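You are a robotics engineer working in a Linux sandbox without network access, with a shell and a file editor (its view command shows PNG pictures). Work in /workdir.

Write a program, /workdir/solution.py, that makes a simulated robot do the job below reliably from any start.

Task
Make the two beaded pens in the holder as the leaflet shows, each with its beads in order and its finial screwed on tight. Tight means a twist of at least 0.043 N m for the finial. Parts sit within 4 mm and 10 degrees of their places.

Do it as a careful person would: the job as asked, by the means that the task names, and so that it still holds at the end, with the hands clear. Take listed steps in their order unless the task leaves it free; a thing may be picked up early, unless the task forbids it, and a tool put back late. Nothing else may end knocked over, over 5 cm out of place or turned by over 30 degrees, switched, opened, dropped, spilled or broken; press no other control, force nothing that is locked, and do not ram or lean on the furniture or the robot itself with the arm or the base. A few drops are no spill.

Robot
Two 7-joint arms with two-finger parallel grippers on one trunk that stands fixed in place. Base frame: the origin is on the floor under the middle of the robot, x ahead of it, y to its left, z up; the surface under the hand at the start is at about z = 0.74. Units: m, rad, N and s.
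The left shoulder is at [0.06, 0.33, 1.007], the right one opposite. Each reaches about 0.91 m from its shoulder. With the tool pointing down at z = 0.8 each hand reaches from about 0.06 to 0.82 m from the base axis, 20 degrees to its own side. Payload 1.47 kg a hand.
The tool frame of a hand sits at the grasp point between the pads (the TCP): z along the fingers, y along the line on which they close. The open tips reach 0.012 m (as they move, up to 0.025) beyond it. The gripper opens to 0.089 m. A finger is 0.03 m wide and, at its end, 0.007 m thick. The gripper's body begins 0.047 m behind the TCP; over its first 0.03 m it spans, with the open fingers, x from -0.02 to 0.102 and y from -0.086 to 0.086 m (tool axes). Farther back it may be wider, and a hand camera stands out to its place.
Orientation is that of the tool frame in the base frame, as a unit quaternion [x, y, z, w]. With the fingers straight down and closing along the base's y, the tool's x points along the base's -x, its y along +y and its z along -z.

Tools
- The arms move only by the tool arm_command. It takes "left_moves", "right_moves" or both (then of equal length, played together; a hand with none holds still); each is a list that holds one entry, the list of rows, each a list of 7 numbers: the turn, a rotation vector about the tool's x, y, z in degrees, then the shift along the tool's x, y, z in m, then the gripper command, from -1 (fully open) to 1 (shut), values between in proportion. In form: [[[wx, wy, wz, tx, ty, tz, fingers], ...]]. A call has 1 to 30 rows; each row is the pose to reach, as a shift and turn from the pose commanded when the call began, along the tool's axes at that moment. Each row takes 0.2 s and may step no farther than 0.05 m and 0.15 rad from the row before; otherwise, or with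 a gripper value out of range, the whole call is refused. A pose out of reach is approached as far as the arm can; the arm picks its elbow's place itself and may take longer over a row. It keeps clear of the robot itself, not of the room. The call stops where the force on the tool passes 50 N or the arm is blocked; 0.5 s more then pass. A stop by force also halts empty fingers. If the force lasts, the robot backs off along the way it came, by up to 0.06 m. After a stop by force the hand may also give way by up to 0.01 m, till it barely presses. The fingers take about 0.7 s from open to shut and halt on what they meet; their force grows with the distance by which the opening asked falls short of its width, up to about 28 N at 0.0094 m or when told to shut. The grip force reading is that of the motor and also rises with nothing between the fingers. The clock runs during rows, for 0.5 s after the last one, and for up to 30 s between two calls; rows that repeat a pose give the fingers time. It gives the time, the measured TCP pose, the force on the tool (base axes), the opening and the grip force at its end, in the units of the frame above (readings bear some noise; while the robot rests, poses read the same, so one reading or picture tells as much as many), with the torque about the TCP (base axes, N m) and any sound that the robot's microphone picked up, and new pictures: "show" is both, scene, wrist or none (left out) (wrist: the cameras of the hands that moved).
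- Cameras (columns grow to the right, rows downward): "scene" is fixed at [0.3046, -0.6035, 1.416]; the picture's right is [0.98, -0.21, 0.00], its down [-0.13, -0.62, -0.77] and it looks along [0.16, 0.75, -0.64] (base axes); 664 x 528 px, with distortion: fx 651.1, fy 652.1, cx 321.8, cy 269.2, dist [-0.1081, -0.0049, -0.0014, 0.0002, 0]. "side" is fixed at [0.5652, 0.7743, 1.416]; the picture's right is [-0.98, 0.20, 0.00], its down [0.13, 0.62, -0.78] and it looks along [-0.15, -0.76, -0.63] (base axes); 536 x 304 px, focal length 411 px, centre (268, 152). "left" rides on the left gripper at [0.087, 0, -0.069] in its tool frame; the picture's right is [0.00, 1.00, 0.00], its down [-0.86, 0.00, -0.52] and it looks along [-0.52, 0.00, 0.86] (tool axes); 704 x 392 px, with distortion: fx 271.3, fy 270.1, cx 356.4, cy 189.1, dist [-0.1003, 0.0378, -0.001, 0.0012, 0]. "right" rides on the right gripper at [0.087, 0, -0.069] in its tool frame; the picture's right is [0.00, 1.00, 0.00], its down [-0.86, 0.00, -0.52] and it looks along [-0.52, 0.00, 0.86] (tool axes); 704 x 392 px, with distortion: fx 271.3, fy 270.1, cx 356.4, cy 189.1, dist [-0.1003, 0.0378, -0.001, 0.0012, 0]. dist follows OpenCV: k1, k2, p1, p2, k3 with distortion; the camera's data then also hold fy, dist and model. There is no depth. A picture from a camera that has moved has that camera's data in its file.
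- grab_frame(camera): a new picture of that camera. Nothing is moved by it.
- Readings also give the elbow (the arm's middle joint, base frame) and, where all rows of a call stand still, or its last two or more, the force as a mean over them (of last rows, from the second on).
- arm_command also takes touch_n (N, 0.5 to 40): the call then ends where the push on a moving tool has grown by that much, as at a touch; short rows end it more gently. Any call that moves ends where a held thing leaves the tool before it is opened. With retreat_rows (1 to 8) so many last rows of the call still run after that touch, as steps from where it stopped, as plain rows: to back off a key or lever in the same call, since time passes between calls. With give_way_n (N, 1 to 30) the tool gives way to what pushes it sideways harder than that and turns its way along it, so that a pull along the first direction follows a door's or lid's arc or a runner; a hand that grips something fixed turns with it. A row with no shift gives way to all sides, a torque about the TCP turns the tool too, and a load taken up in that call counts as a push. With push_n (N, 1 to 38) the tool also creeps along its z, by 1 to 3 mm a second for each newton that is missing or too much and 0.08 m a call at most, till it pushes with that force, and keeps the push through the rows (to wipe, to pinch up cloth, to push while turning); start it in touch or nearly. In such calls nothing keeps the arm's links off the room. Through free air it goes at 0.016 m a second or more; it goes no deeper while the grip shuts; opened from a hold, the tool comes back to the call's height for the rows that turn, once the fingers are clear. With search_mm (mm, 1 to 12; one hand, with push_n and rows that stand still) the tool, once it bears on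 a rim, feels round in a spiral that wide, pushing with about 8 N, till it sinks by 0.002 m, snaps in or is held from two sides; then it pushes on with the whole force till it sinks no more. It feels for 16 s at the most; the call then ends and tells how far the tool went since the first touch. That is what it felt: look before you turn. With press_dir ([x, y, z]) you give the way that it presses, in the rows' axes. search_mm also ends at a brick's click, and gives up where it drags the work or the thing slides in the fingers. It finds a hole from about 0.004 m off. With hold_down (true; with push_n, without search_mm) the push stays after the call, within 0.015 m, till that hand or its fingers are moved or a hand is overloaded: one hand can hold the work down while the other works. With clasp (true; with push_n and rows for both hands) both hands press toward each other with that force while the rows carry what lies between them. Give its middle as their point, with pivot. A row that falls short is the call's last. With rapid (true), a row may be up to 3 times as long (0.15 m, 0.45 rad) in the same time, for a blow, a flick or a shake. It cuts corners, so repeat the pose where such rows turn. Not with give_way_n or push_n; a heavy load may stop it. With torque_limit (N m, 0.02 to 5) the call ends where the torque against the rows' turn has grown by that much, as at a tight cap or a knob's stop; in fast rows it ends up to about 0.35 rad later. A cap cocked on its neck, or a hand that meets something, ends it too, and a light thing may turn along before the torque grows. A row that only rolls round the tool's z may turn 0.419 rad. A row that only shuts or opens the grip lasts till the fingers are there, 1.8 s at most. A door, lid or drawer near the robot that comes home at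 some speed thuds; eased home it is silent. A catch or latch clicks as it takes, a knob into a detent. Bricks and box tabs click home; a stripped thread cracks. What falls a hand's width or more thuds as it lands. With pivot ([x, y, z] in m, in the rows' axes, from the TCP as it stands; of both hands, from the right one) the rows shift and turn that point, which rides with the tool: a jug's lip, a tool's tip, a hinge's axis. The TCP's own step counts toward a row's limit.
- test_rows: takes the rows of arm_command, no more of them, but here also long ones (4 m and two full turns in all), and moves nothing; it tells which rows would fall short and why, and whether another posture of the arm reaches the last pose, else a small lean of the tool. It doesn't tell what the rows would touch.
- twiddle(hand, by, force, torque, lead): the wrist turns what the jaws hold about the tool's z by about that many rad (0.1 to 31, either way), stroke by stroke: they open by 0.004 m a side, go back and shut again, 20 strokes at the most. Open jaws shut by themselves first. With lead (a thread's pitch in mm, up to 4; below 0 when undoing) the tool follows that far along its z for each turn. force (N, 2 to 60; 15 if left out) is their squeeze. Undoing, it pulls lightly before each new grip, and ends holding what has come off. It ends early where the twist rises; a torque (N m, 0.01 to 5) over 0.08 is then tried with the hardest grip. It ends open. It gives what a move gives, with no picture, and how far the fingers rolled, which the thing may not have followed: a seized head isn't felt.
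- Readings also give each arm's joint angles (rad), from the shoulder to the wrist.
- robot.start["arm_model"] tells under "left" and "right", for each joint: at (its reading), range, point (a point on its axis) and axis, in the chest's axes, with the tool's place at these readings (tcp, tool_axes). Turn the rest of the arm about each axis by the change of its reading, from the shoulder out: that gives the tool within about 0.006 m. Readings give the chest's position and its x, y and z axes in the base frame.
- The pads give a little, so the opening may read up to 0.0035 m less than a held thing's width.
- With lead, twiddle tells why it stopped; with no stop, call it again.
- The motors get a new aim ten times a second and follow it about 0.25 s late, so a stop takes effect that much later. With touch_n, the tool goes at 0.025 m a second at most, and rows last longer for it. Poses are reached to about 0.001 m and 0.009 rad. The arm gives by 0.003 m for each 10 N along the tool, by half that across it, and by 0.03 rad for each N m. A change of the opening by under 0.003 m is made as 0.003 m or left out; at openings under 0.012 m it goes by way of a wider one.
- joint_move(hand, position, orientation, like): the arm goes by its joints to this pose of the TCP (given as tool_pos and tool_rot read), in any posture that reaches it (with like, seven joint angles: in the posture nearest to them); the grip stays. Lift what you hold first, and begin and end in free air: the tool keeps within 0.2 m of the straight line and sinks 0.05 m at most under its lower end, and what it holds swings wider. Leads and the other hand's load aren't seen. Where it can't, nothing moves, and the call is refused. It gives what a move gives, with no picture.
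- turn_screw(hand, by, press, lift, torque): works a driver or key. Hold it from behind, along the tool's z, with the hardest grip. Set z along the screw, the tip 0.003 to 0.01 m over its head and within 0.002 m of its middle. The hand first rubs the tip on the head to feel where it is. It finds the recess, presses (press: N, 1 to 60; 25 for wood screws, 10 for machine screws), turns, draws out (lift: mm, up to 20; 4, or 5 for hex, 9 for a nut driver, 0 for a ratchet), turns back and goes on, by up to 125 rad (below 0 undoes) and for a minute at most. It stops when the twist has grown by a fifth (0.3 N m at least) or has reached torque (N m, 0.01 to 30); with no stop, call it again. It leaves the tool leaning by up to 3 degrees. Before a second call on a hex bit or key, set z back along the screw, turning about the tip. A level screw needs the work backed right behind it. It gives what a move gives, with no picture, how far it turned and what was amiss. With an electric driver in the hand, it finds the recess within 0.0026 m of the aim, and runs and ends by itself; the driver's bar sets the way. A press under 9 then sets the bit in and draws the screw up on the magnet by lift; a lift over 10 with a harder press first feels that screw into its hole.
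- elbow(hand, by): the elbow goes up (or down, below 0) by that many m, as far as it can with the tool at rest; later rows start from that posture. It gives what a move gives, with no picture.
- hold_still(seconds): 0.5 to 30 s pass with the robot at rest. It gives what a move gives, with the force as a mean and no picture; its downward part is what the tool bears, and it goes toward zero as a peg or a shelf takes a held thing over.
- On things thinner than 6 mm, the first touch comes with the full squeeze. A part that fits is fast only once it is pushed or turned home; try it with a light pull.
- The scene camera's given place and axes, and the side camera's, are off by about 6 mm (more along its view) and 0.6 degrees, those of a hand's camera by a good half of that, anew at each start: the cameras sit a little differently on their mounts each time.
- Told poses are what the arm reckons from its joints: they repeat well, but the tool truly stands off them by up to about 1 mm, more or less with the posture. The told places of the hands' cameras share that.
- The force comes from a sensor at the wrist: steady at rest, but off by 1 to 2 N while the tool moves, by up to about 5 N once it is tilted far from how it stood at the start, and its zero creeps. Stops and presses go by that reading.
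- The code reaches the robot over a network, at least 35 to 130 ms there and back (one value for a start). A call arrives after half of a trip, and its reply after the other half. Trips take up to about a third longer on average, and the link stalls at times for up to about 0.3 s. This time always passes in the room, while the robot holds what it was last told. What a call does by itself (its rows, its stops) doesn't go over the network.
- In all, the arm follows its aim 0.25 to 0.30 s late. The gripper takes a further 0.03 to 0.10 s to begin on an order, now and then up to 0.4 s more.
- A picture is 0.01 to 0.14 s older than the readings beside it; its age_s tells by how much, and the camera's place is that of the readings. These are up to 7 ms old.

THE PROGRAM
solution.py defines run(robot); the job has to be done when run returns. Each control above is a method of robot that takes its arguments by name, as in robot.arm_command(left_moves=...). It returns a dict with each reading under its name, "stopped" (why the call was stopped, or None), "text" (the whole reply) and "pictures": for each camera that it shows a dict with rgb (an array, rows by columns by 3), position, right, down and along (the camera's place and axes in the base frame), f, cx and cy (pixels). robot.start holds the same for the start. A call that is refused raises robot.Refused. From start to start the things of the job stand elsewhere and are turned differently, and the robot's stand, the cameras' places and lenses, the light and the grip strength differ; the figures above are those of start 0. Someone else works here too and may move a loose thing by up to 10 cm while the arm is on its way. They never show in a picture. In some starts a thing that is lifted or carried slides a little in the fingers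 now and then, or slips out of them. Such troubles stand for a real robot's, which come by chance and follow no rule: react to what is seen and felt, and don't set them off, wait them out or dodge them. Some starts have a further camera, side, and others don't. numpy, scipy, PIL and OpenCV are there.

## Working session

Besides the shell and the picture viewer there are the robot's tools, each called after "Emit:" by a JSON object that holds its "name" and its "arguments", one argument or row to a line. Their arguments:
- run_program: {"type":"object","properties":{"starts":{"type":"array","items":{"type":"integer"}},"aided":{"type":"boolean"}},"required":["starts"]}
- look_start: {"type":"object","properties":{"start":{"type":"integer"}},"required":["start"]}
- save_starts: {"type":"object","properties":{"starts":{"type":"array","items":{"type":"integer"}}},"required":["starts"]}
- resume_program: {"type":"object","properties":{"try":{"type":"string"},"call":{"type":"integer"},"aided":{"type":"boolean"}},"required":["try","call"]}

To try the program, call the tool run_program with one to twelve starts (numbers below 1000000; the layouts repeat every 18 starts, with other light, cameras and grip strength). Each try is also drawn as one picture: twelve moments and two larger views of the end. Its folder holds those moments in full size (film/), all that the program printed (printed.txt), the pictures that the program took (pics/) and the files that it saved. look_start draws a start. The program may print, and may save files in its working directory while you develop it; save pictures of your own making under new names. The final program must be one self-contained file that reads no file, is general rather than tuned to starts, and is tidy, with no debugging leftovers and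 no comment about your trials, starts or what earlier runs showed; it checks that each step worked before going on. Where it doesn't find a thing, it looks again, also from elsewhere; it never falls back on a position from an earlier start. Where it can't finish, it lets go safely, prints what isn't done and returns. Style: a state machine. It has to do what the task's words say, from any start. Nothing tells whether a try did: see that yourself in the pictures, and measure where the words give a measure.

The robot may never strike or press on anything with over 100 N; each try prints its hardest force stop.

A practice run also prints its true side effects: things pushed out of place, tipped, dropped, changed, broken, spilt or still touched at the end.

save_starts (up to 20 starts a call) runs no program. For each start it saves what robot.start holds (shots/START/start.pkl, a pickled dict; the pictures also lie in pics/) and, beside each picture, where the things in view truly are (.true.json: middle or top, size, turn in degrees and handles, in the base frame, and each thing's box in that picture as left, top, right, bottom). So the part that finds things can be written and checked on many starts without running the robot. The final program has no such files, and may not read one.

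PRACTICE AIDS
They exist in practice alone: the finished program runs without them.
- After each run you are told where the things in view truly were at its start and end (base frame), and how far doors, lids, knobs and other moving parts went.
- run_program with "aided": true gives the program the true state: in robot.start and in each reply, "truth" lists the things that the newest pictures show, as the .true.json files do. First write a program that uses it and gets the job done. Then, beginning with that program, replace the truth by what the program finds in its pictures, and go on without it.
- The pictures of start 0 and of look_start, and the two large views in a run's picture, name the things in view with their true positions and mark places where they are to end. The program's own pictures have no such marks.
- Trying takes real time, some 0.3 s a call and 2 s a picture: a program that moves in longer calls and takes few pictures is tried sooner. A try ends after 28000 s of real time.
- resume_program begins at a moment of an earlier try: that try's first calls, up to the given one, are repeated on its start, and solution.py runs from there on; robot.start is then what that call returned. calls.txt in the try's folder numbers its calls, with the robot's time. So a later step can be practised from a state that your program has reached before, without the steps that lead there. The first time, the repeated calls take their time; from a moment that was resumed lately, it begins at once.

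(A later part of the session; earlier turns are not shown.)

```bash
cd /workdir && ls && wc -l src/* && cat build.sh && cat src/a_base.py
```

```text
__pycache__
build.sh
dev.py
e1.py
e2.py
e3.py
lib0.py
pics
runs
shots
sim.py
solution.py
src
start0
t1.py
t2.py
t3.py
t4.py
t5.py
t6.py
t7.py
t_grip.py
t_hold.py
t_kin.py
t_pen.py
t_q.py
tmp
truth.py
x4.py
x5.py
x6.py
x_common.py
  147 src/a_base.py
  388 src/b_arm.py
  153 src/c_holder.py
   54 src/d_leaflet.py
  121 src/e_parts.py
  226 src/f_seeing.py
  191 src/g_grasps.py
  291 src/h_job.py
 1571 total
#!/bin/bash
# usage: build.sh extra files
cat src/[a-y]_*.py "$@" > solution.py
import math
from dataclasses import dataclass, field
from enum import Enum, auto
from itertools import islice

import cv2
import numpy as np
from scipy import ndimage
from scipy.optimize import least_squares, minimize
from scipy.spatial.transform import Rotation

MM = 0.001
DEG = math.pi / 180
UP = np.array([0.0, 0.0, 1.0])
TABLE = 0.74


# ---------------------------------------------------------------- geometry

def unit(v):
    v = np.asarray(v, float)
    return v / np.maximum(np.linalg.norm(v, axis=-1, keepdims=True), 1e-12)


def turn(rotvec):
    return cv2.Rodrigues(np.asarray(rotvec, float))[0]


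def rotvec(rot):
    return Rotation.from_matrix(rot).as_rotvec()


def about_z(angle):
    c, s = math.cos(angle), math.sin(angle)
    return np.array([[c, -s, 0], [s, c, 0], [0, 0, 1.0]])


def about_y(angle):
    c, s = math.cos(angle), math.sin(angle)
    return np.array([[c, 0, s], [0, 1.0, 0], [-s, 0, c]])


def heading(angle):
    return np.array([math.cos(angle), math.sin(angle), 0.0])


def wrap(angle, period=2 * math.pi):
    return (angle + period / 2) % period - period / 2


def tool_rot(yaw, pitch=0.0):
    """Fingers down; yaw 0 has the camera on the robot's side, pitch swings the fingers toward the camera's side."""
    return about_z(yaw) @ np.diag([-1.0, 1.0, -1.0]) @ about_y(pitch)


def ring(radius, z, count=24, phase=0.0):
    a = phase + 2 * math.pi * np.arange(count) / count
    return np.stack([radius * np.cos(a), radius * np.sin(a), np.full(count, z)], 1)


def box_corners(low, high):
    return np.array([[x, y, z] for x in (low[0], high[0]) for y in (low[1], high[1]) for z in (low[2], high[2])], float)


@dataclass
class Pose:
    p: np.ndarray
    r: np.ndarray = field(default_factory=lambda: np.eye(3))

    def __matmul__(self, other):
        return Pose(self.p + self.r @ other.p, self.r @ other.r)

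    def apply(self, points):
        return np.asarray(points, float) @ self.r.T + self.p

    def inverse(self):
        return Pose(-self.r.T @ self.p, self.r.T)

    def shifted(self, offset):
        return Pose(self.p + offset, self.r)

    def toward(self, other, share):
        return Pose(self.p + share * (other.p - self.p), self.r @ turn(share * rotvec(self.r.T @ other.r)))


# ---------------------------------------------------------------- cameras

class View:
    """A picture with its camera; mount is the camera's true pose in its told frame (shift, rotation vector)."""

    def __init__(self, picture, mount=None):
        self.rgb = np.asarray(picture["rgb"])[:, :, :3].astype(np.float32)
        axes = np.stack([picture["right"], picture["down"], picture["along"]], 1).astype(float)
        left, _, right = np.linalg.svd(axes)
        self.told = Pose(np.array(picture["position"], float), left @ right)
        self.focal = np.array([picture["f"], picture.get("fy", picture["f"])], float)
        self.centre = np.array([picture["cx"], picture["cy"]], float)
        self.dist = np.array(picture.get("dist", [0.0] * 5), float)
        self.hidden = np.zeros(self.rgb.shape[:2], np.float32)
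        self.slopes = None
        self.set_mount(np.zeros(6) if mount is None else mount)

    def set_mount(self, mount):
        self.pose = self.told @ Pose(np.asarray(mount[:3]), turn(mount[3:]))

    def project(self, points):
        local = (np.asarray(points, float) - self.pose.p) @ self.pose.r
        depth = np.maximum(local[..., 2], 0.005)
        x, y = local[..., 0] / depth, local[..., 1] / depth
        k1, k2, p1, p2, k3 = self.dist
        rr = np.minimum(x * x + y * y, 3.0)
        gain = 1 + rr * (k1 + rr * (k2 + rr * k3))
        u = x * gain + 2 * p1 * x * y + p2 * (rr + 2 * x * x)
        v = y * gain + p1 * (rr + 2 * y * y) + 2 * p2 * x * y
        return np.stack([u, v], -1) * self.focal + self.centre

    def rays(self, pixels):
        pixels = np.asarray(pixels, float)
        normal = ((pixels - self.centre) / self.focal).reshape(-1, 1, 2)
        flat = cv2.undistortPointsIter(normal, np.eye(3), self.dist, None, None, (cv2.TERM_CRITERIA_COUNT, 20, 0))
        local = np.concatenate([flat.reshape(pixels.shape), np.ones(pixels.shape[:-1] + (1,))], -1)
        return unit(local @ self.pose.r.T)

    def on_level(self, pixels, z):
        rays = self.rays(pixels)
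        return self.pose.p + rays * ((z - self.pose.p[2]) / np.minimum(rays[..., 2:], -0.01))

    def scale(self, point):
        """Pixels per metre at a point."""
        return self.focal[0] / max((point - self.pose.p) @ self.pose.r[:, 2], 0.005)

    def sample(self, pixels, image=None, border=0.0):
        image = self.rgb if image is None else image
        at = np.asarray(pixels, np.float32)
        grid = at.reshape(-1, at.shape[-2], 2) if at.ndim > 1 else at.reshape(1, 1, 2)
        out = cv2.remap(image, grid, None, cv2.INTER_LINEAR, borderMode=cv2.BORDER_CONSTANT, borderValue=[border] * 3)
        return out.reshape(at.shape[:-1] + image.shape[2:])

    def sees(self, pixels):
        return self.sample(pixels, self.hidden, border=1.0) < 0.05

    def hide(self, points, grow=2):
        """Marks the convex body through these points as an obstruction."""
        outline = cv2.convexHull(np.round(self.project(points)).astype(np.int32))
        cv2.fillConvexPoly(self.hidden, outline, 1.0)
        if grow:
            cv2.polylines(self.hidden, [outline], True, 1.0, 2 * grow)
```

```bash
cd /workdir && cat src/b_arm.py
```

```text
# ---------------------------------------------------------------- the arms

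FULL_OPENING = 0.089
TIP = 0.025            # reach of the fingertips beyond the TCP at small openings
WRIST_ROLL = 2.7       # usable roll of the wrist to either side
CAMERA = Pose(np.array([0.0869, 0.0, -0.0694]), np.array([[0, -0.8558, -0.5173], [1, 0, 0], [0, -0.5173, 0.8558]]))


class Kinematics:
    def __init__(self, model, chest):
        self.at = np.array(model["at"], float)
        self.limits = np.array(model["range"], float)
        self.points = chest.apply(model["point"])
        self.axes = unit(np.array(model["axis"], float) @ chest.r.T)
        left, _, right = np.linalg.svd(np.array(model["tool_axes"], float).T)
        self.tool = chest @ Pose(np.array(model["tcp"], float), left @ right)
        self.shoulder = self.points[0]

    def forward(self, joints):
        """The tool's pose, a point on each joint's axis, and the axes."""
        rot, shift = np.eye(3), np.zeros(3)
        points, axes = np.empty((7, 3)), np.empty((7, 3))
        for i in range(7):
            points[i], axes[i] = rot @ self.points[i] + shift, rot @ self.axes[i]
            rot = rot @ turn(self.axes[i] * (joints[i] - self.at[i]))
            shift = points[i] - rot @ self.points[i]
        return Pose(rot @ self.tool.p + shift, rot @ self.tool.r), points, axes

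    def solve(self, goal, joints, rounds=8):
        """Least joint motion to the goal, as the controller does it; None where that fails."""
        joints = np.array(joints, float)
        for _ in range(rounds):
            pose, points, axes = self.forward(joints)
            error = np.concatenate([goal.p - pose.p, 0.3 * cv2.Rodrigues(goal.r @ pose.r.T)[0].ravel()])
            if error @ error < 1e-6:
                inside = np.all(joints > self.limits[:, 0] + 0.08) and np.all(joints < self.limits[:, 1] - 0.08)
                return joints if inside and joints[3] > 0.62 else None
            jacobian = np.vstack([np.cross(axes, pose.p - points).T, 0.3 * axes.T])
            step = jacobian.T @ np.linalg.solve(jacobian @ jacobian.T + 1e-4 * np.eye(6), error)
            joints += step * min(1.0, 0.4 / max(np.abs(step).max(), 1e-9))
        return None


@dataclass
class Stance:
    """Where a hand stands; the line on which its fingers close is always level."""
    p: np.ndarray
    yaw: float
    pitch: float = 0.0

    @property
    def pose(self):
        return Pose(self.p, tool_rot(self.yaw, self.pitch))

    def shifted(self, offset):
        return Stance(self.p + offset, self.yaw, self.pitch)

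    def toward(self, other, share):
        return Stance(self.p + share * (other.p - self.p), self.yaw + share * (other.yaw - self.yaw),
                      self.pitch + share * (other.pitch - self.pitch))

    def steps_to(self, other, stride=0.035, swing=0.13):
        angle = math.hypot(other.yaw - self.yaw, other.pitch - self.pitch)
        count = max(1, math.ceil(np.linalg.norm(other.p - self.p) / stride), math.ceil(angle / swing))
        return [self.toward(other, (i + 1) / count) for i in range(count)]

    @staticmethod
    def placing(tool_point, at, yaw, pitch=0.0):
        """The stance that brings a point of the tool frame to a place."""
        return Stance(at - tool_rot(yaw, pitch) @ np.asarray(tool_point, float), yaw, pitch)

    @staticmethod
    def of(pose):
        yaw = math.atan2(-pose.r[0, 1], pose.r[1, 1])
        fingers = about_z(-yaw) @ pose.r[:, 2]
        return Stance(pose.p, yaw, math.atan2(-fingers[0], -fingers[2]))


def tip_reach(opening):
    """How far the fingertips stand beyond the TCP; they swing on links of 55 mm."""
    return TIP - 0.055 + math.sqrt(0.055 ** 2 - (opening / 2 - 0.009) ** 2)


def gripper_boxes(opening):
    """The hand as boxes (low and high corners) in its tool frame."""
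    half, tip = opening / 2, tip_reach(opening)
    boxes = []
    for sign in (-1, 1):
        for inner, outer, back, front in ((0, 0.008, 0.022, 0), (0, 0.016, 0.036, 0.022), (0, 0.028, 0.075, 0.036)):
            ys = sorted([sign * (half + inner), sign * (half + outer)])
            boxes.append([[-0.016, ys[0], tip - back], [0.016, ys[1], tip - front]])
    wide = 0.05 + 0.41 * opening
    boxes += [[[-0.016, -wide, -0.09], [0.016, wide, -0.028]],
              [[-0.028, -0.052, -0.08], [0.028, 0.052, -0.047]],
              [[-0.04, -0.052, -0.2], [0.04, 0.052, -0.08]],
              [[-0.066, -0.026, -0.13], [-0.03, 0.026, -0.075]],
              [[0.066, -0.024, -0.108], [0.106, 0.024, -0.056]],
              [[0.03, -0.012, -0.135], [0.08, 0.012, -0.085]]]
    return np.array(boxes)


def outside_by(points, low, high):
    return np.sqrt((np.maximum(np.maximum(low - points, points - high), 0) ** 2).sum(-1))


def balls_at(points, radius):
    points = np.asarray(points, float).reshape(-1, 3)
    return np.column_stack([points, np.broadcast_to(radius, len(points))])


class Block:
    """A box in its own frame, with small balls along its edges."""

    def __init__(self, pose, low, high, spacing):
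        self.pose, self.low, self.high = pose, np.array(low, float), np.array(high, float)
        self.corners = pose.apply(box_corners(low, high))
        edges = [(self.corners[i], self.corners[i | bit]) for i in range(8) for bit in (1, 2, 4) if not i & bit]
        points = [np.linspace(a, b, 2 + int(np.linalg.norm(b - a) / spacing)) for a, b in edges]
        self.edges = balls_at(np.vstack(points), spacing / 8)

    def gap_to(self, balls):
        return float((outside_by((balls[:, :3] - self.pose.p) @ self.pose.r, self.low, self.high) - balls[:, 3]).min())


class Obstacles:
    """What stands on the table, as blocks and balls (x, y, z, radius)."""

    def __init__(self, blocks=(), balls=()):
        self.blocks = list(blocks)
        self.balls = np.vstack([np.zeros((0, 4)), *balls])
        self.with_edges = np.vstack([self.balls] + [block.edges for block in self.blocks])

    def gap_to_hand(self, pose, opening):
        boxes = gripper_boxes(opening)
        corners = balls_at(pose.apply(np.where(box_corners([0] * 3, [1] * 3), boxes[:, None, 1], boxes[:, None, 0])), -1e-4)
        gaps = [0.05] + [block.gap_to(corners) - 2e-4 for block in self.blocks]
        local = (self.with_edges[:, :3] - pose.p) @ pose.r
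        near = outside_by(local, boxes[:, 0].min(0), boxes[:, 1].max(0)) < 0.04
        if near.any():
            gaps.append((outside_by(local[near, None], boxes[:, 0], boxes[:, 1]).min(1) - self.with_edges[near, 3]).min())
        return float(min(gaps))

    def gap_to_balls(self, balls):
        if not len(balls):
            return 0.05
        apart = np.linalg.norm(self.balls[:, None, :3] - balls[None, :, :3], axis=2) - self.balls[:, 3:] - balls[None, :, 3]
        return min([float(apart.min(initial=0.05))] + [block.gap_to(balls) for block in self.blocks])

    def gap_to_arm(self, pose, points):
        flange = pose.apply([0, 0, -0.2])
        links = [points[3] + t * (points[5] - points[3]) for t in (0, 0.25, 0.5, 0.75, 1)] + [flange, pose.apply([0, 0, -0.25])]
        balls = balls_at(links, [0.065, 0.06, 0.06, 0.06, 0.065, 0.045, 0.05])
        return min(self.gap_to_balls(balls), float((balls[:, 2] - balls[:, 3]).min()) - TABLE - 0.01)

    def hide_from(self, eye, target, radius):
        """Whether something stands in the line of sight."""
        shares = np.linspace(0.02 / np.linalg.norm(eye - target), 1, 40)[:, None]
        return self.gap_to_balls(balls_at(target + shares * (eye - target), radius * (1 - shares[:, 0]))) <= 0


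@dataclass
class Bulk:
    """How wide a hand is open, and what it carries, as balls in its tool frame."""
    opening: float
    load: np.ndarray = field(default_factory=lambda: np.zeros((0, 4)))

    @property
    def cruising_height(self):
        return 1.06 if len(self.load) > 1 else 1.0


def lowest_of_hand(pose, opening):
    boxes = gripper_boxes(opening)
    return pose.p[2] + float(np.minimum(boxes[:, 0] * pose.r[2], boxes[:, 1] * pose.r[2]).sum(1).min())


def with_hand(view, opening):
    """Adds the tool's pose to a hand camera's view and marks the fingers in it."""
    view.tool = view.told @ CAMERA.inverse()
    for low, high in gripper_boxes(opening)[:6]:
        view.hide(view.tool.apply(box_corners(low, high)), grow=2)
    view.hide(view.tool.apply(box_corners([-0.016, -0.07, -0.06], [0.016, 0.07, -0.03])))
    return view


class Trouble(Exception):
    """A step did not go as planned."""


class Arm:
    def __init__(self, robot, name):
        start = robot.start
        self.robot, self.name = robot, name
        self.side = 1 if name == "right" else -1
        chest = Pose(np.array(start["chest position"], float), np.array(start["chest axes"], float).T)
        self.kinematics = Kinematics(start["arm_model"][name], chest)
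        self.mount = np.zeros(6)
        self.holder = None
        self.asked_opening = FULL_OPENING
        self.load = np.zeros((0, 4))
        self.read(start)
        self.aim = self.pose

    # -- readings

    def read(self, reply):
        name = self.name
        self.reply = reply
        self.pose = Pose(np.array(reply[name + "_tool_pos"], float), Rotation.from_quat(reply[name + "_tool_rot"]).as_matrix())
        self.joints = np.array(reply[name + "_joint angles"], float)
        self.force = np.array(reply[name + "_ft_force"], float)
        self.torque = np.array(reply[name + "_wrist_torque"], float)
        self.opening = float(reply[name + "_grip_width"])
        self.stopped = reply["stopped"]

    @property
    def stance(self):
        return Stance.of(self.aim)

    def look(self):
        view = View(self.robot.grab_frame(camera=self.name)["pictures"][self.name], self.mount)
        return with_hand(view, self.opening)

    # -- moves

    def follow(self, poses, opening=None, **options):
        """Runs through the poses, one a row; False where a touch that was asked for ended it."""
        if opening is not None:
            self.asked_opening = opening
        fingers = float(np.clip(1 - 2 * self.asked_opening / FULL_OPENING, -1, 1))
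        for first in range(0, len(poses), 30):
            chunk = poses[first:first + 30]
            steps = [self.aim.inverse() @ pose for pose in chunk]
            rows = [[*map(float, rotvec(step.r) / DEG), *map(float, step.p), fingers] for step in steps]
            self.read(self.robot.arm_command(**{self.name + "_moves": [rows]}, **options))
            if not self.arrived(chunk[-1], np.linalg.norm(steps[-1].p) > 0.004 and not options):
                if self.stopped and "touch_n" in options and not self.lost_load:
                    return False
                raise Trouble(f"the {self.name} hand did not arrive ({self.stopped or 'it fell short'})")
        return True

    def arrived(self, goal, unloaded):
        """Keeps track of the commanded pose, which the readings follow only in small steps."""
        astray = np.linalg.norm(self.pose.p - goal.p) > 0.005 or np.linalg.norm(rotvec(self.pose.r.T @ goal.r)) > 0.04
        if self.stopped or astray:
            self.aim = self.pose
            return False
        self.aim = goal.toward(self.pose, 0.25) if unloaded else goal
        return True

    @property
    def lost_load(self):
        return self.asked_opening == 0 and self.opening < 0.006

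    def move(self, *stances, opening=None, stride=0.035, **options):
        here = self.stance
        offset = (stances[0].yaw - here.yaw) - wrap(stances[0].yaw - here.yaw)
        here = Stance(here.p, here.yaw + offset, here.pitch)
        poses = []
        for stance in stances:
            poses += [step.pose for step in here.steps_to(stance, stride)]
            here = stance
        return self.follow(poses, opening, **options)

    def set_opening(self, opening):
        return self.follow([self.aim], opening)

    # -- planning

    def roll(self, stance):
        """The wrist's roll from its middle, where the camera faces away from the shoulder."""
        offset = stance.p - self.kinematics.shoulder
        return wrap(stance.yaw - math.atan2(offset[1], offset[0]) - math.pi)

    def posture(self, stance):
        """Joints that reach the stance with the elbow up and the wrist well bent, or None."""
        wrist = stance.pose.apply([0, 0, -0.25])
        offset = wrist - self.kinematics.shoulder
        azimuth = math.atan2(offset[1], offset[0])
        roll = wrap(stance.yaw - azimuth - math.pi)
        if np.linalg.norm(offset) > 0.73 or abs(roll) > WRIST_ROLL:
            return None
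        joints = [self.side * azimuth, 0.5, 0, 1.7, 0, 1.0, -self.side * roll]
        for pitch in np.linspace(0, stance.pitch, 1 + math.ceil(abs(stance.pitch) / 0.3)):
            joints = self.kinematics.solve(Stance.placing([0, 0, -0.25], wrist, stance.yaw, pitch).pose, joints, rounds=20)
            if joints is None:
                return None
        return joints if joints[5] > 0.28 else None

    def clear_at(self, pose, joints, obstacles, bulk, margin):
        load = balls_at(pose.apply(bulk.load[:, :3]), bulk.load[:, 3])
        return (lowest_of_hand(pose, bulk.opening) >= TABLE + margin and np.all(load[:, 2] - load[:, 3] >= TABLE + margin)
                and obstacles.gap_to_hand(pose, bulk.opening) >= margin and obstacles.gap_to_balls(load) >= margin
                and obstacles.gap_to_arm(pose, self.kinematics.forward(joints)[1]) >= 0.005)

    def trace(self, stances, joints, obstacles, bulk):
        """The joints at the end of the way through the stances, or None where it is out of reach or not clear."""
        first, last = stances[0].p, stances[-1].p
        for before, after in zip(stances, stances[1:]):
            for step in before.steps_to(after, 0.015, 0.13):
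                from_end = min(np.linalg.norm(step.p - first), np.linalg.norm(step.p - last))
                previous, joints = joints, self.kinematics.solve(step.pose, joints)
                if joints is None or np.abs(joints - previous).max() > 0.3:
                    return None
                if not self.clear_at(step.pose, joints, obstacles, bulk, min(0.015, 0.0005 + 0.15 * from_end)):
                    return None
        return joints

    def drawn_in(self, stance, z):
        """The stance lifted to a height, and drawn toward the shoulder as far as the reach asks."""
        high = Stance(np.array([stance.p[0], stance.p[1], max(z, stance.p[2])]), stance.yaw, stance.pitch)
        wrist = high.pose.apply([0, 0, -0.25]) - self.kinematics.shoulder
        beyond = np.linalg.norm(wrist[:2]) - 0.07 - math.sqrt(max(0.62 ** 2 - wrist[2] ** 2, 0.01))
        return high.shifted(-unit(wrist * [1, 1, 0]) * max(beyond, 0))

    def ways(self, start, end):
        """Ways from one stance to another, the plainest first."""
        yield [start, end]
        for z in (0.87, 0.96, 1.03):
            up, down = self.drawn_in(start, z), self.drawn_in(end, z)
            yield from ([start, up, end], [start, down, end], [start, up, down, end])
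        for z in (0.96, 1.03):
            for pitches in ((start.pitch, end.pitch), (0.0, 0.0)):
                out, back = (stance.shifted(-0.06 * stance.pose.r[:, 2]) for stance in (start, end))
                up, down = (self.drawn_in(Stance(stance.p, stance.yaw, pitch), z) for stance, pitch in zip((out, back), pitches))
                yield [start, out, self.drawn_in(out, z), up, down, self.drawn_in(back, z), back, end]

    def plan(self, goal, obstacles, bulk, start=None, joints=None):
        """Stances that lead to the goal through free air and the joints there, or None."""
        start = self.stance if start is None else start
        joints = self.joints if joints is None else joints
        nearest = start.yaw + wrap(goal.yaw - start.yaw)
        yaws = sorted((nearest + k * 2 * math.pi for k in (-1, 0, 1)),
                      key=lambda yaw: abs(joints[6] - self.side * (yaw - start.yaw)))[:2]
        for yaw in yaws:
            if abs(joints[6] - self.side * (yaw - start.yaw)) > 4.4:
                continue
            for way in self.ways(start, Stance(goal.p, yaw, goal.pitch)):
                arrival = self.trace(way, joints, obstacles, bulk)
                if arrival is not None:
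                    return way, arrival
        return None

    def way_down(self, goal, obstacles, bulk):
        """A stance high over the goal from which it can be reached, with its joints; None where there is none."""
        joints = self.posture(goal)
        if joints is None or not self.clear_at(goal.pose, joints, obstacles, bulk, 0.001):
            return None
        for high in (self.drawn_in(goal, bulk.cruising_height), self.drawn_in(Stance(goal.p, goal.yaw), bulk.cruising_height)):
            joints = self.posture(high)
            if joints is not None and self.plan(goal, obstacles, bulk, high, joints) is not None:
                return high, joints
        return None

    def travel(self, goal, obstacles, opening=None):
        """Goes to the goal through free air."""
        bulk = Bulk(max(opening or 0, self.opening), self.load)
        plan = self.plan(goal, obstacles, bulk)
        wanted = self.posture(goal)
        if plan is None or (wanted is not None and np.abs(plan[1] - wanted).max() > 1.0):
            self.change_posture(goal, obstacles, bulk)
            plan = self.plan(goal, obstacles, bulk)
        if plan is None:
            raise Trouble(f"there is no clear way for the {self.name} hand")
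        self.move(*plan[0], opening=opening)

    def change_posture(self, goal, obstacles, bulk):
        """Rises, then swings by the joints to stand high over the goal with the elbow up."""
        high, wanted = self.way_down(goal, obstacles, bulk) or (None, None)
        here = self.stance
        rises = [self.drawn_in(here, bulk.cruising_height), self.drawn_in(Stance(here.p, here.yaw), bulk.cruising_height),
                 here.shifted(0.1 * UP), here.shifted(0.05 * UP), here]
        for above in rises if high else ():
            rise = self.plan(above, obstacles, bulk)
            if rise is None or not all(self.clear_at(self.kinematics.forward(joints)[0], joints, obstacles, bulk, 0.025)
                                       for joints in np.linspace(rise[1], wanted, 30)):
                continue
            self.move(*rise[0])
            try:
                self.read(self.robot.joint_move(hand=self.name, position=high.p.tolist(), like=wanted.tolist(),
                                                orientation=Rotation.from_matrix(high.pose.r).as_quat().tolist()))
            except self.robot.Refused:
                continue
            if not self.arrived(high.pose, True) and self.stopped:
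                raise Trouble(f"the {self.name} hand did not arrive ({self.stopped})")
            return
```

```bash
cd /workdir && cat src/c_holder.py src/d_leaflet.py src/e_parts.py
```

```text
# ---------------------------------------------------------------- fitting models to edges

def loop_samples(view, loop, step, trim=2.0):
    """Points along a convex loop as (ends, share), with their pixels and outward normals."""
    corners = view.project(loop)
    ends, shares = [], []
    for i in range(len(loop)):
        j = (i + 1) % len(loop)
        length = max(np.linalg.norm(corners[j] - corners[i]), 1e-6)
        count = max(int((length - 2 * trim) / step), 1)
        margin = min(trim / length, 0.4)
        ends += [(i, j)] * count
        shares += list(margin + (1 - 2 * margin) * (np.arange(count) + 0.5) / count)
    ends, shares = np.array(ends), np.array(shares)[:, None]
    points = between(loop, ends, shares)
    pixels = view.project(points)
    along = unit(view.project(points + 0.01 * (loop[ends[:, 1]] - loop[ends[:, 0]])) - pixels)
    normals = np.stack([along[:, 1], -along[:, 0]], 1)
    normals *= np.sign(((pixels - corners.mean(0)) * normals).sum(1))[:, None]
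    return ends, shares, pixels, normals


def between(points, ends, shares):
    return points[ends[:, 0]] * (1 - shares) + points[ends[:, 1]] * shares


def silhouette(view, points):
    return cv2.convexHull(view.project(points).astype(np.float32), returnPoints=False).ravel()


def steepest_fall(view, feature, pixels, normals, reach):
    """Along each normal: where the feature falls most steeply, and how steeply."""
    steps = np.arange(-reach - 2, reach + 2.01, 0.5)
    profile = view.sample(pixels[:, None] + normals[:, None] * steps[:, None], feature)
    fall = -2 * ndimage.gaussian_filter1d(profile, 1.5, axis=1, order=1)[:, 3:-3]
    best = fall.argmax(1)
    at, rows = np.clip(best, 1, fall.shape[1] - 2), np.arange(len(pixels))
    before, peak, after = fall[rows, at - 1], fall[rows, at], fall[rows, at + 1]
    offset = steps[3:-3][at] + 0.5 * np.clip(0.5 * (before - after) / np.minimum(before - 2 * peak + after, -1e-6), -1, 1)
    return offset, np.where(best == at, peak, 0)


class EdgeSet:
    """Edges found in a view along one loop of a model's points."""

    def __init__(self, view, points, loop, feature, reach, least, step=2.0, trim=2.0):
        ends, shares, pixels, normals = loop_samples(view, points[loop], step, trim)
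        offset, steepness = steepest_fall(view, feature, pixels, normals, reach)
        found = pixels + normals * offset[:, None]
        visible = view.sees(pixels) & view.sees(found + 1.5 * normals) & view.sees(found - 1.5 * normals)
        keep = visible & (steepness > least)
        self.view, self.visible = view, int(visible.sum())
        self.ends, self.shares, self.found, self.normals = loop[ends][keep], shares[keep], found[keep], normals[keep]

    def errors(self, points):
        return ((self.view.project(between(points, self.ends, self.shares)) - self.found) * self.normals).sum(1)

    def agreeing(self, points, within=1.0):
        return int((np.abs(self.errors(points)) < within).sum())


def level_grid(centre, half_x, half_y, cell, z):
    xs = centre[0] + np.arange(-half_x, half_x, cell)
    ys = centre[1] + np.arange(-half_y, half_y, cell)
    return np.stack(np.broadcast_arrays(xs[:, None], ys[None, :], z), -1)


# ---------------------------------------------------------------- the holder

HOLDER_WIDTH, HOLDER_LENGTH, HOLDER_HEIGHT = 0.044, 0.140, 0.056
HOLE_SPACING, HOLE_WIDTH = 0.080, 0.0115
HOLDER_BOX = box_corners([-HOLDER_WIDTH / 2, -HOLDER_LENGTH / 2, 0], [HOLDER_WIDTH / 2, HOLDER_LENGTH / 2, HOLDER_HEIGHT])
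HOLES = {"right": np.array([0, -HOLE_SPACING / 2, HOLDER_HEIGHT]), "left": np.array([0, HOLE_SPACING / 2, HOLDER_HEIGHT])}
HOLE_RIM = HOLE_WIDTH / 2 * np.array([[-1, -1, 0], [1, -1, 0], [1, 1, 0], [-1, 1, 0]])
HOLDER_POINTS = np.vstack([HOLDER_BOX] + [middle + HOLE_RIM for middle in HOLES.values()])


def upright_pose(x, y, z, yaw):
    return Pose(np.array([x, y, z], float), about_z(yaw))


def yaw_of(pose):
    return math.atan2(pose.r[1, 0], pose.r[0, 0])


def woodiness(view):
    """How much warmer than the table each pixel is, from 0 to 1."""
    red, green, blue = np.moveaxis(np.log(cv2.GaussianBlur(view.rgb, (0, 0), 1.0) + 12), 2, 0)
    table = view.project(level_grid([0.5, -0.05], 0.15, 0.3, 0.02, TABLE))
    usual = np.median(view.sample(table, red - blue)[view.sees(table)])
    return np.clip((red - blue - usual - 0.2) / 0.25, 0, 1) * (green > blue)


def find_holder(views):
    """The holder's rough pose, from where the views agree on a wooden top of its size, and how well they agree."""
    cell = 0.003
    grid = level_grid([0.57, -0.05], 0.33, 0.5, cell, TABLE + HOLDER_HEIGHT)
    votes, seen = np.zeros(grid.shape[:2], np.float32), np.full(grid.shape[:2], 0.3, np.float32)
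    for view in views:
        pixels = view.project(grid)
        visible = view.sees(pixels)
        votes += view.sample(pixels, woodiness(view).astype(np.float32)) * visible
        seen += visible
    votes = (votes / seen) ** 2
    offsets = np.stack(np.broadcast_arrays(np.arange(-40, 41)[:, None], np.arange(-40, 41)[None, :], 0), -1) * cell
    best = (-1.0, None)
    for yaw in np.arange(-45, 46, 3) * DEG:
        local = np.abs(offsets @ about_z(yaw))
        beyond = np.maximum(local[..., 0] - HOLDER_WIDTH / 2, local[..., 1] - HOLDER_LENGTH / 2)
        inside, around = beyond < 0, (beyond > 0.003) & (beyond < 0.025)
        match = cv2.filter2D(votes, -1, (inside / inside.sum() - around / around.sum()).astype(np.float32))
        at = np.unravel_index(match.argmax(), match.shape)
        if match[at] > best[0]:
            best = (float(match[at]), upright_pose(*grid[at][:2], TABLE, yaw))
    return best[1], best[0]


def holder_edges(view, holder, reach, holes):
    points = holder.apply(HOLDER_POINTS)
    warmth = view.rgb[..., 0] - view.rgb[..., 2]
    edges = [EdgeSet(view, points, silhouette(view, points[:8]), warmth, reach, 3, step=5)]
    if reach < 7:
        dark = -view.rgb.mean(2)
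        edges += [EdgeSet(view, points, 8 + 4 * k + np.arange(4), dark, reach, 3, step=1.5)
                  for k, side in enumerate(HOLES) if side in holes]
    return edges


def fit_holder(views, holder, mount=None, holes=tuple(HOLES), reaches=(14, 10, 6, 4, 3, 2)):
    """The holder's pose, and the share of its edges that agree; with a mount, that camera's mount is fitted too."""
    x = np.concatenate([holder.p, [yaw_of(holder)], [] if mount is None else mount])
    level = TABLE if mount is not None else holder.p[2]

    def place(values):
        if mount is not None:
            for view in views:
                view.set_mount(values[4:])
        return upright_pose(*values[:4])

    def errors(values):
        points = place(values).apply(HOLDER_POINTS)
        priors = [np.full(25, (values[2] - level) / 0.002), values[4:7] / 0.004, values[7:] / 0.008]
        return np.concatenate([edge.errors(points) for edge in edges] + priors)

    for reach in reaches:
        pose = place(x)
        edges = [edge for view in views for edge in holder_edges(view, pose, reach, holes)]
        x = least_squares(errors, x, loss="soft_l1", f_scale=0.5, x_scale=1e-3, max_nfev=12).x
    points = place(x).apply(HOLDER_POINTS)
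    share = sum(edge.agreeing(points, 1.2) for edge in edges) / max(sum(edge.visible for edge in edges), 50)
    return upright_pose(*x[:4]), x[4:], share


# ---------------------------------------------------------------- the leaflet, as something to keep clear of

LEAFLET_WIDTH, LEAFLET_HEIGHT = 0.42, 0.297
LEAFLET_SLOPE = np.array([0.453, 0.0, 0.891])


def leaflet_points(leaflet, across, up):
    """Points of the board; its frame lies in the middle of its foot, with x to its back."""
    across, up = np.broadcast_arrays(np.asarray(across, float), np.asarray(up, float))
    return leaflet.apply(across[..., None] * [0, 1, 0] + up[..., None] * LEAFLET_SLOPE)


def leaflet_corners(leaflet, extra=0.0):
    half = LEAFLET_WIDTH / 2 + extra
    return leaflet_points(leaflet, [-half, half, half, -half], [-extra, -extra, LEAFLET_HEIGHT + extra, LEAFLET_HEIGHT + extra])


def print_density(view):
    """Where thin dark marks lie close together on a light ground, from 0 to 1."""
    grey = np.log(cv2.GaussianBlur(view.rgb.mean(2), (0, 0), 0.7) + 10)
    ground = cv2.morphologyEx(grey, cv2.MORPH_CLOSE, np.ones((9, 9), np.uint8))
    marks = (ground - grey > 0.1) & (ground > np.median(grey) - 0.3)
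    return np.clip(cv2.GaussianBlur(marks.astype(np.float32), (0, 0), 6) / 0.15, 0, 1)


def find_leaflet(views, holder):
    """The board's pose, from where the views agree on print inside a light outline of its size."""
    cell, gap = 0.006, 0.008
    across = np.arange(-0.5, 0.5, cell)
    up = np.concatenate([[-gap, gap], np.linspace(0.02, 0.27, 8), [LEAFLET_HEIGHT - gap, LEAFLET_HEIGHT + gap]])
    half = round(LEAFLET_WIDTH / 2 / cell)
    window = np.ones(2 * half + 1) / (2 * half + 1)
    layers = [np.dstack([np.log(cv2.GaussianBlur(view.rgb[..., 0], (0, 0), 1.5) + 10), print_density(view),
                         np.where(view.hidden > 0, 0, 1).astype(np.float32)]) for view in views]
    best = (-np.inf, None)
    for yaw in np.arange(-24, 25, 2) * DEG:
        for back in np.arange(0.1, 0.33, cell):
            leaflet = upright_pose(*(holder.p + back * heading(yaw)), yaw)
            grid = leaflet_points(leaflet, across[:, None], up[None, :])
            score = 0
            for view, layer in zip(views, layers):
                light, marks, seen = np.moveaxis(view.sample(view.project(grid), layer), 2, 0)
                light[seen < 0.99] = np.nan
                foot, top = (np.nan_to_num(np.clip(light[:, i] - light[:, j], -0.25, 0.25)) for i, j in ((1, 0), (-2, -1)))
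                sides = np.nan_to_num(np.clip(np.roll(light, -2, 0) - np.roll(light, 2, 0), -0.25, 0.25))[:, 2:-2].mean(1)
                printed = ((marks - 0.3) * seen)[:, 2:-2].mean(1)
                score = score + np.convolve(1.5 * foot + top + 0.5 * printed, window, "same")
                score = score + 0.7 * (np.roll(sides, half) - np.roll(sides, -half))
            at = half + int(score[half:-half].argmax())
            if score[at] > best[0]:
                best = (score[at], upright_pose(*leaflet.apply([0, across[at], 0]), yaw))
    return best[1]


# ---------------------------------------------------------------- the parts

SHOULDER_SEATED = 0.028    # a seated barrel's top, over the holder's top
BARREL_LENGTH, PEN_POINT, COLLAR_TOP, ROD_TOP = 0.062, 0.078, 0.004, 0.069
ROD_RADIUS = 0.00125
PEN_PLAY = 0.003           # how far a seated pen's tip can lean


@dataclass
class Shape:
    """A convex body round its hole's axis (z); fingers close along its y, which repeats every period."""
    name: str
    points: np.ndarray
    width: float
    period: float

    @property
    def height(self):
        return float(np.ptp(self.points[:, 2]))

    @property
    def radius(self):
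        return float(np.linalg.norm(self.points[:, :2], axis=1).max())


def turned(profile, count=24, phase=0.0):
    """A body from (radius, height) pairs in millimetres."""
    return MM * np.vstack([ring(radius, z, count, phase) for radius, z in profile])


def mirrored(profile):
    return profile + [(radius, -z) for radius, z in profile]


ROUND = Shape("round", turned(mirrored([(7.8, 0.8), (7.3, 2.8), (6.3, 4.7), (4.9, 6.1), (3.5, 7.0)])), 0.0153, 0.0)
DISC = Shape("disc", turned(mirrored([(9.3, 2.8), (8.1, 4.0)])), 0.0185, 0.0)
HEXAGON = Shape("hexagon", turned(mirrored([(9.4, 2.5), (4.8, 7.5)]), 6), 0.0164, 60 * DEG)
CUBE = Shape("cube", turned(mirrored([(9.9, 7.0)]), 4, 45 * DEG), 0.014, 90 * DEG)
FINIAL = Shape("finial", turned([(6.6, -7.5), (6.6, 2.5), (5.8, 5.0), (4.0, 6.7), (1.5, 7.5)]), 0.0133, 0.0)
BARREL = Shape("barrel", turned([(7.8, 0.0), (7.8, -62.0), (3.9, -70.0)], 4, 45 * DEG), 0.011, 90 * DEG)


@dataclass(eq=False)
class Part:
    """A bead's or finial's frame lies in its middle, a pen's where the rod leaves the barrel."""
    colour: str
    shape: Shape
    side: str
    pose: Pose = None
    mounted: bool = False
    tries: int = 0

    def __str__(self):
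        return f"{self.colour} {self.shape.name} ({self.side} pen)"

    def balls(self, pose):
        if self.shape is not BARREL:
            return balls_at(pose.p, self.shape.radius + 0.0005)
        along = np.arange(-PEN_POINT + 0.003, ROD_TOP, 0.005)
        return balls_at(pose.apply(along[:, None] * UP), np.where(along < COLLAR_TOP, 0.0065, 0.003))


def leaflet_steps():
    """The parts in the order of the leaflet's steps 2 to 8."""
    return [Part("pink", BARREL, "left"), Part("teal", BARREL, "right"),
            Part("green", CUBE, "right"), Part("red", ROUND, "left"),
            Part("black", DISC, "right"), Part("white", DISC, "left"),
            Part("blue", ROUND, "right"), Part("orange", HEXAGON, "left"),
            Part("teal", DISC, "right"), Part("pink", DISC, "left"),
            Part("purple", HEXAGON, "right"), Part("yellow", CUBE, "left"),
            Part("chrome", FINIAL, "right"), Part("chrome", FINIAL, "left")]


def lying_pose(x, y, z, direction):
    """On its side, with the hole's axis toward the direction."""
    return Pose(np.array([x, y, z], float), about_z(direction) @ about_y(math.pi / 2))


class Bench:
    """What is known of the things on the table."""

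    def __init__(self):
        self.parts = leaflet_steps()
        self.holder = None
        self.fixtures = []

    def set_fixtures(self, holder, leaflet):
        self.holder, self.leaflet = holder, leaflet
        board = leaflet @ Pose(np.zeros(3), about_y(math.asin(LEAFLET_SLOPE[0])))
        half = LEAFLET_WIDTH / 2 + 0.015
        self.fixtures = [Block(holder, HOLDER_BOX[0], HOLDER_BOX[-1], 0.004),
                         Block(holder, [-0.011, -0.092, -0.004], [0.011, 0.092, 0.0015], 0.004),
                         Block(holder, [-0.004, -0.086, -0.004], [0.004, 0.086, 0.0045], 0.004),
                         Block(board, [-0.01, -half, 0], [0.1, half, LEAFLET_HEIGHT + 0.015], 0.02)]

    def pen(self, side):
        return [part for part in self.parts if part.side == side]

    def rise_of(self, part):
        """The height of a mounted part's frame over its hole."""
        pen = self.pen(part.side)
        if part.shape is BARREL:
            return SHOULDER_SEATED
        below = sum(bead.shape.height for bead in pen[1:pen.index(part)])
        return SHOULDER_SEATED + COLLAR_TOP + below + part.shape.height / 2 + 0.001 * (part.shape is FINIAL)

    def seat(self, part, holder=None):
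        return (holder or self.holder) @ Pose(HOLES[part.side] + self.rise_of(part) * UP)

    def loose(self):
        return [part for part in self.parts if not part.mounted]

    def obstacles(self, without=(), finished=False):
        """With finished, as it will be with both pens standing."""
        balls = [part.balls(part.pose) for part in self.loose() if part.pose is not None and part not in without
                 and not (finished and part.shape is BARREL)]
        balls += [part.balls(self.seat(part)) + [0, 0, 0, PEN_PLAY] for part in self.parts
                  if (part.mounted or finished) and part not in without]
        return Obstacles(self.fixtures, balls)
```

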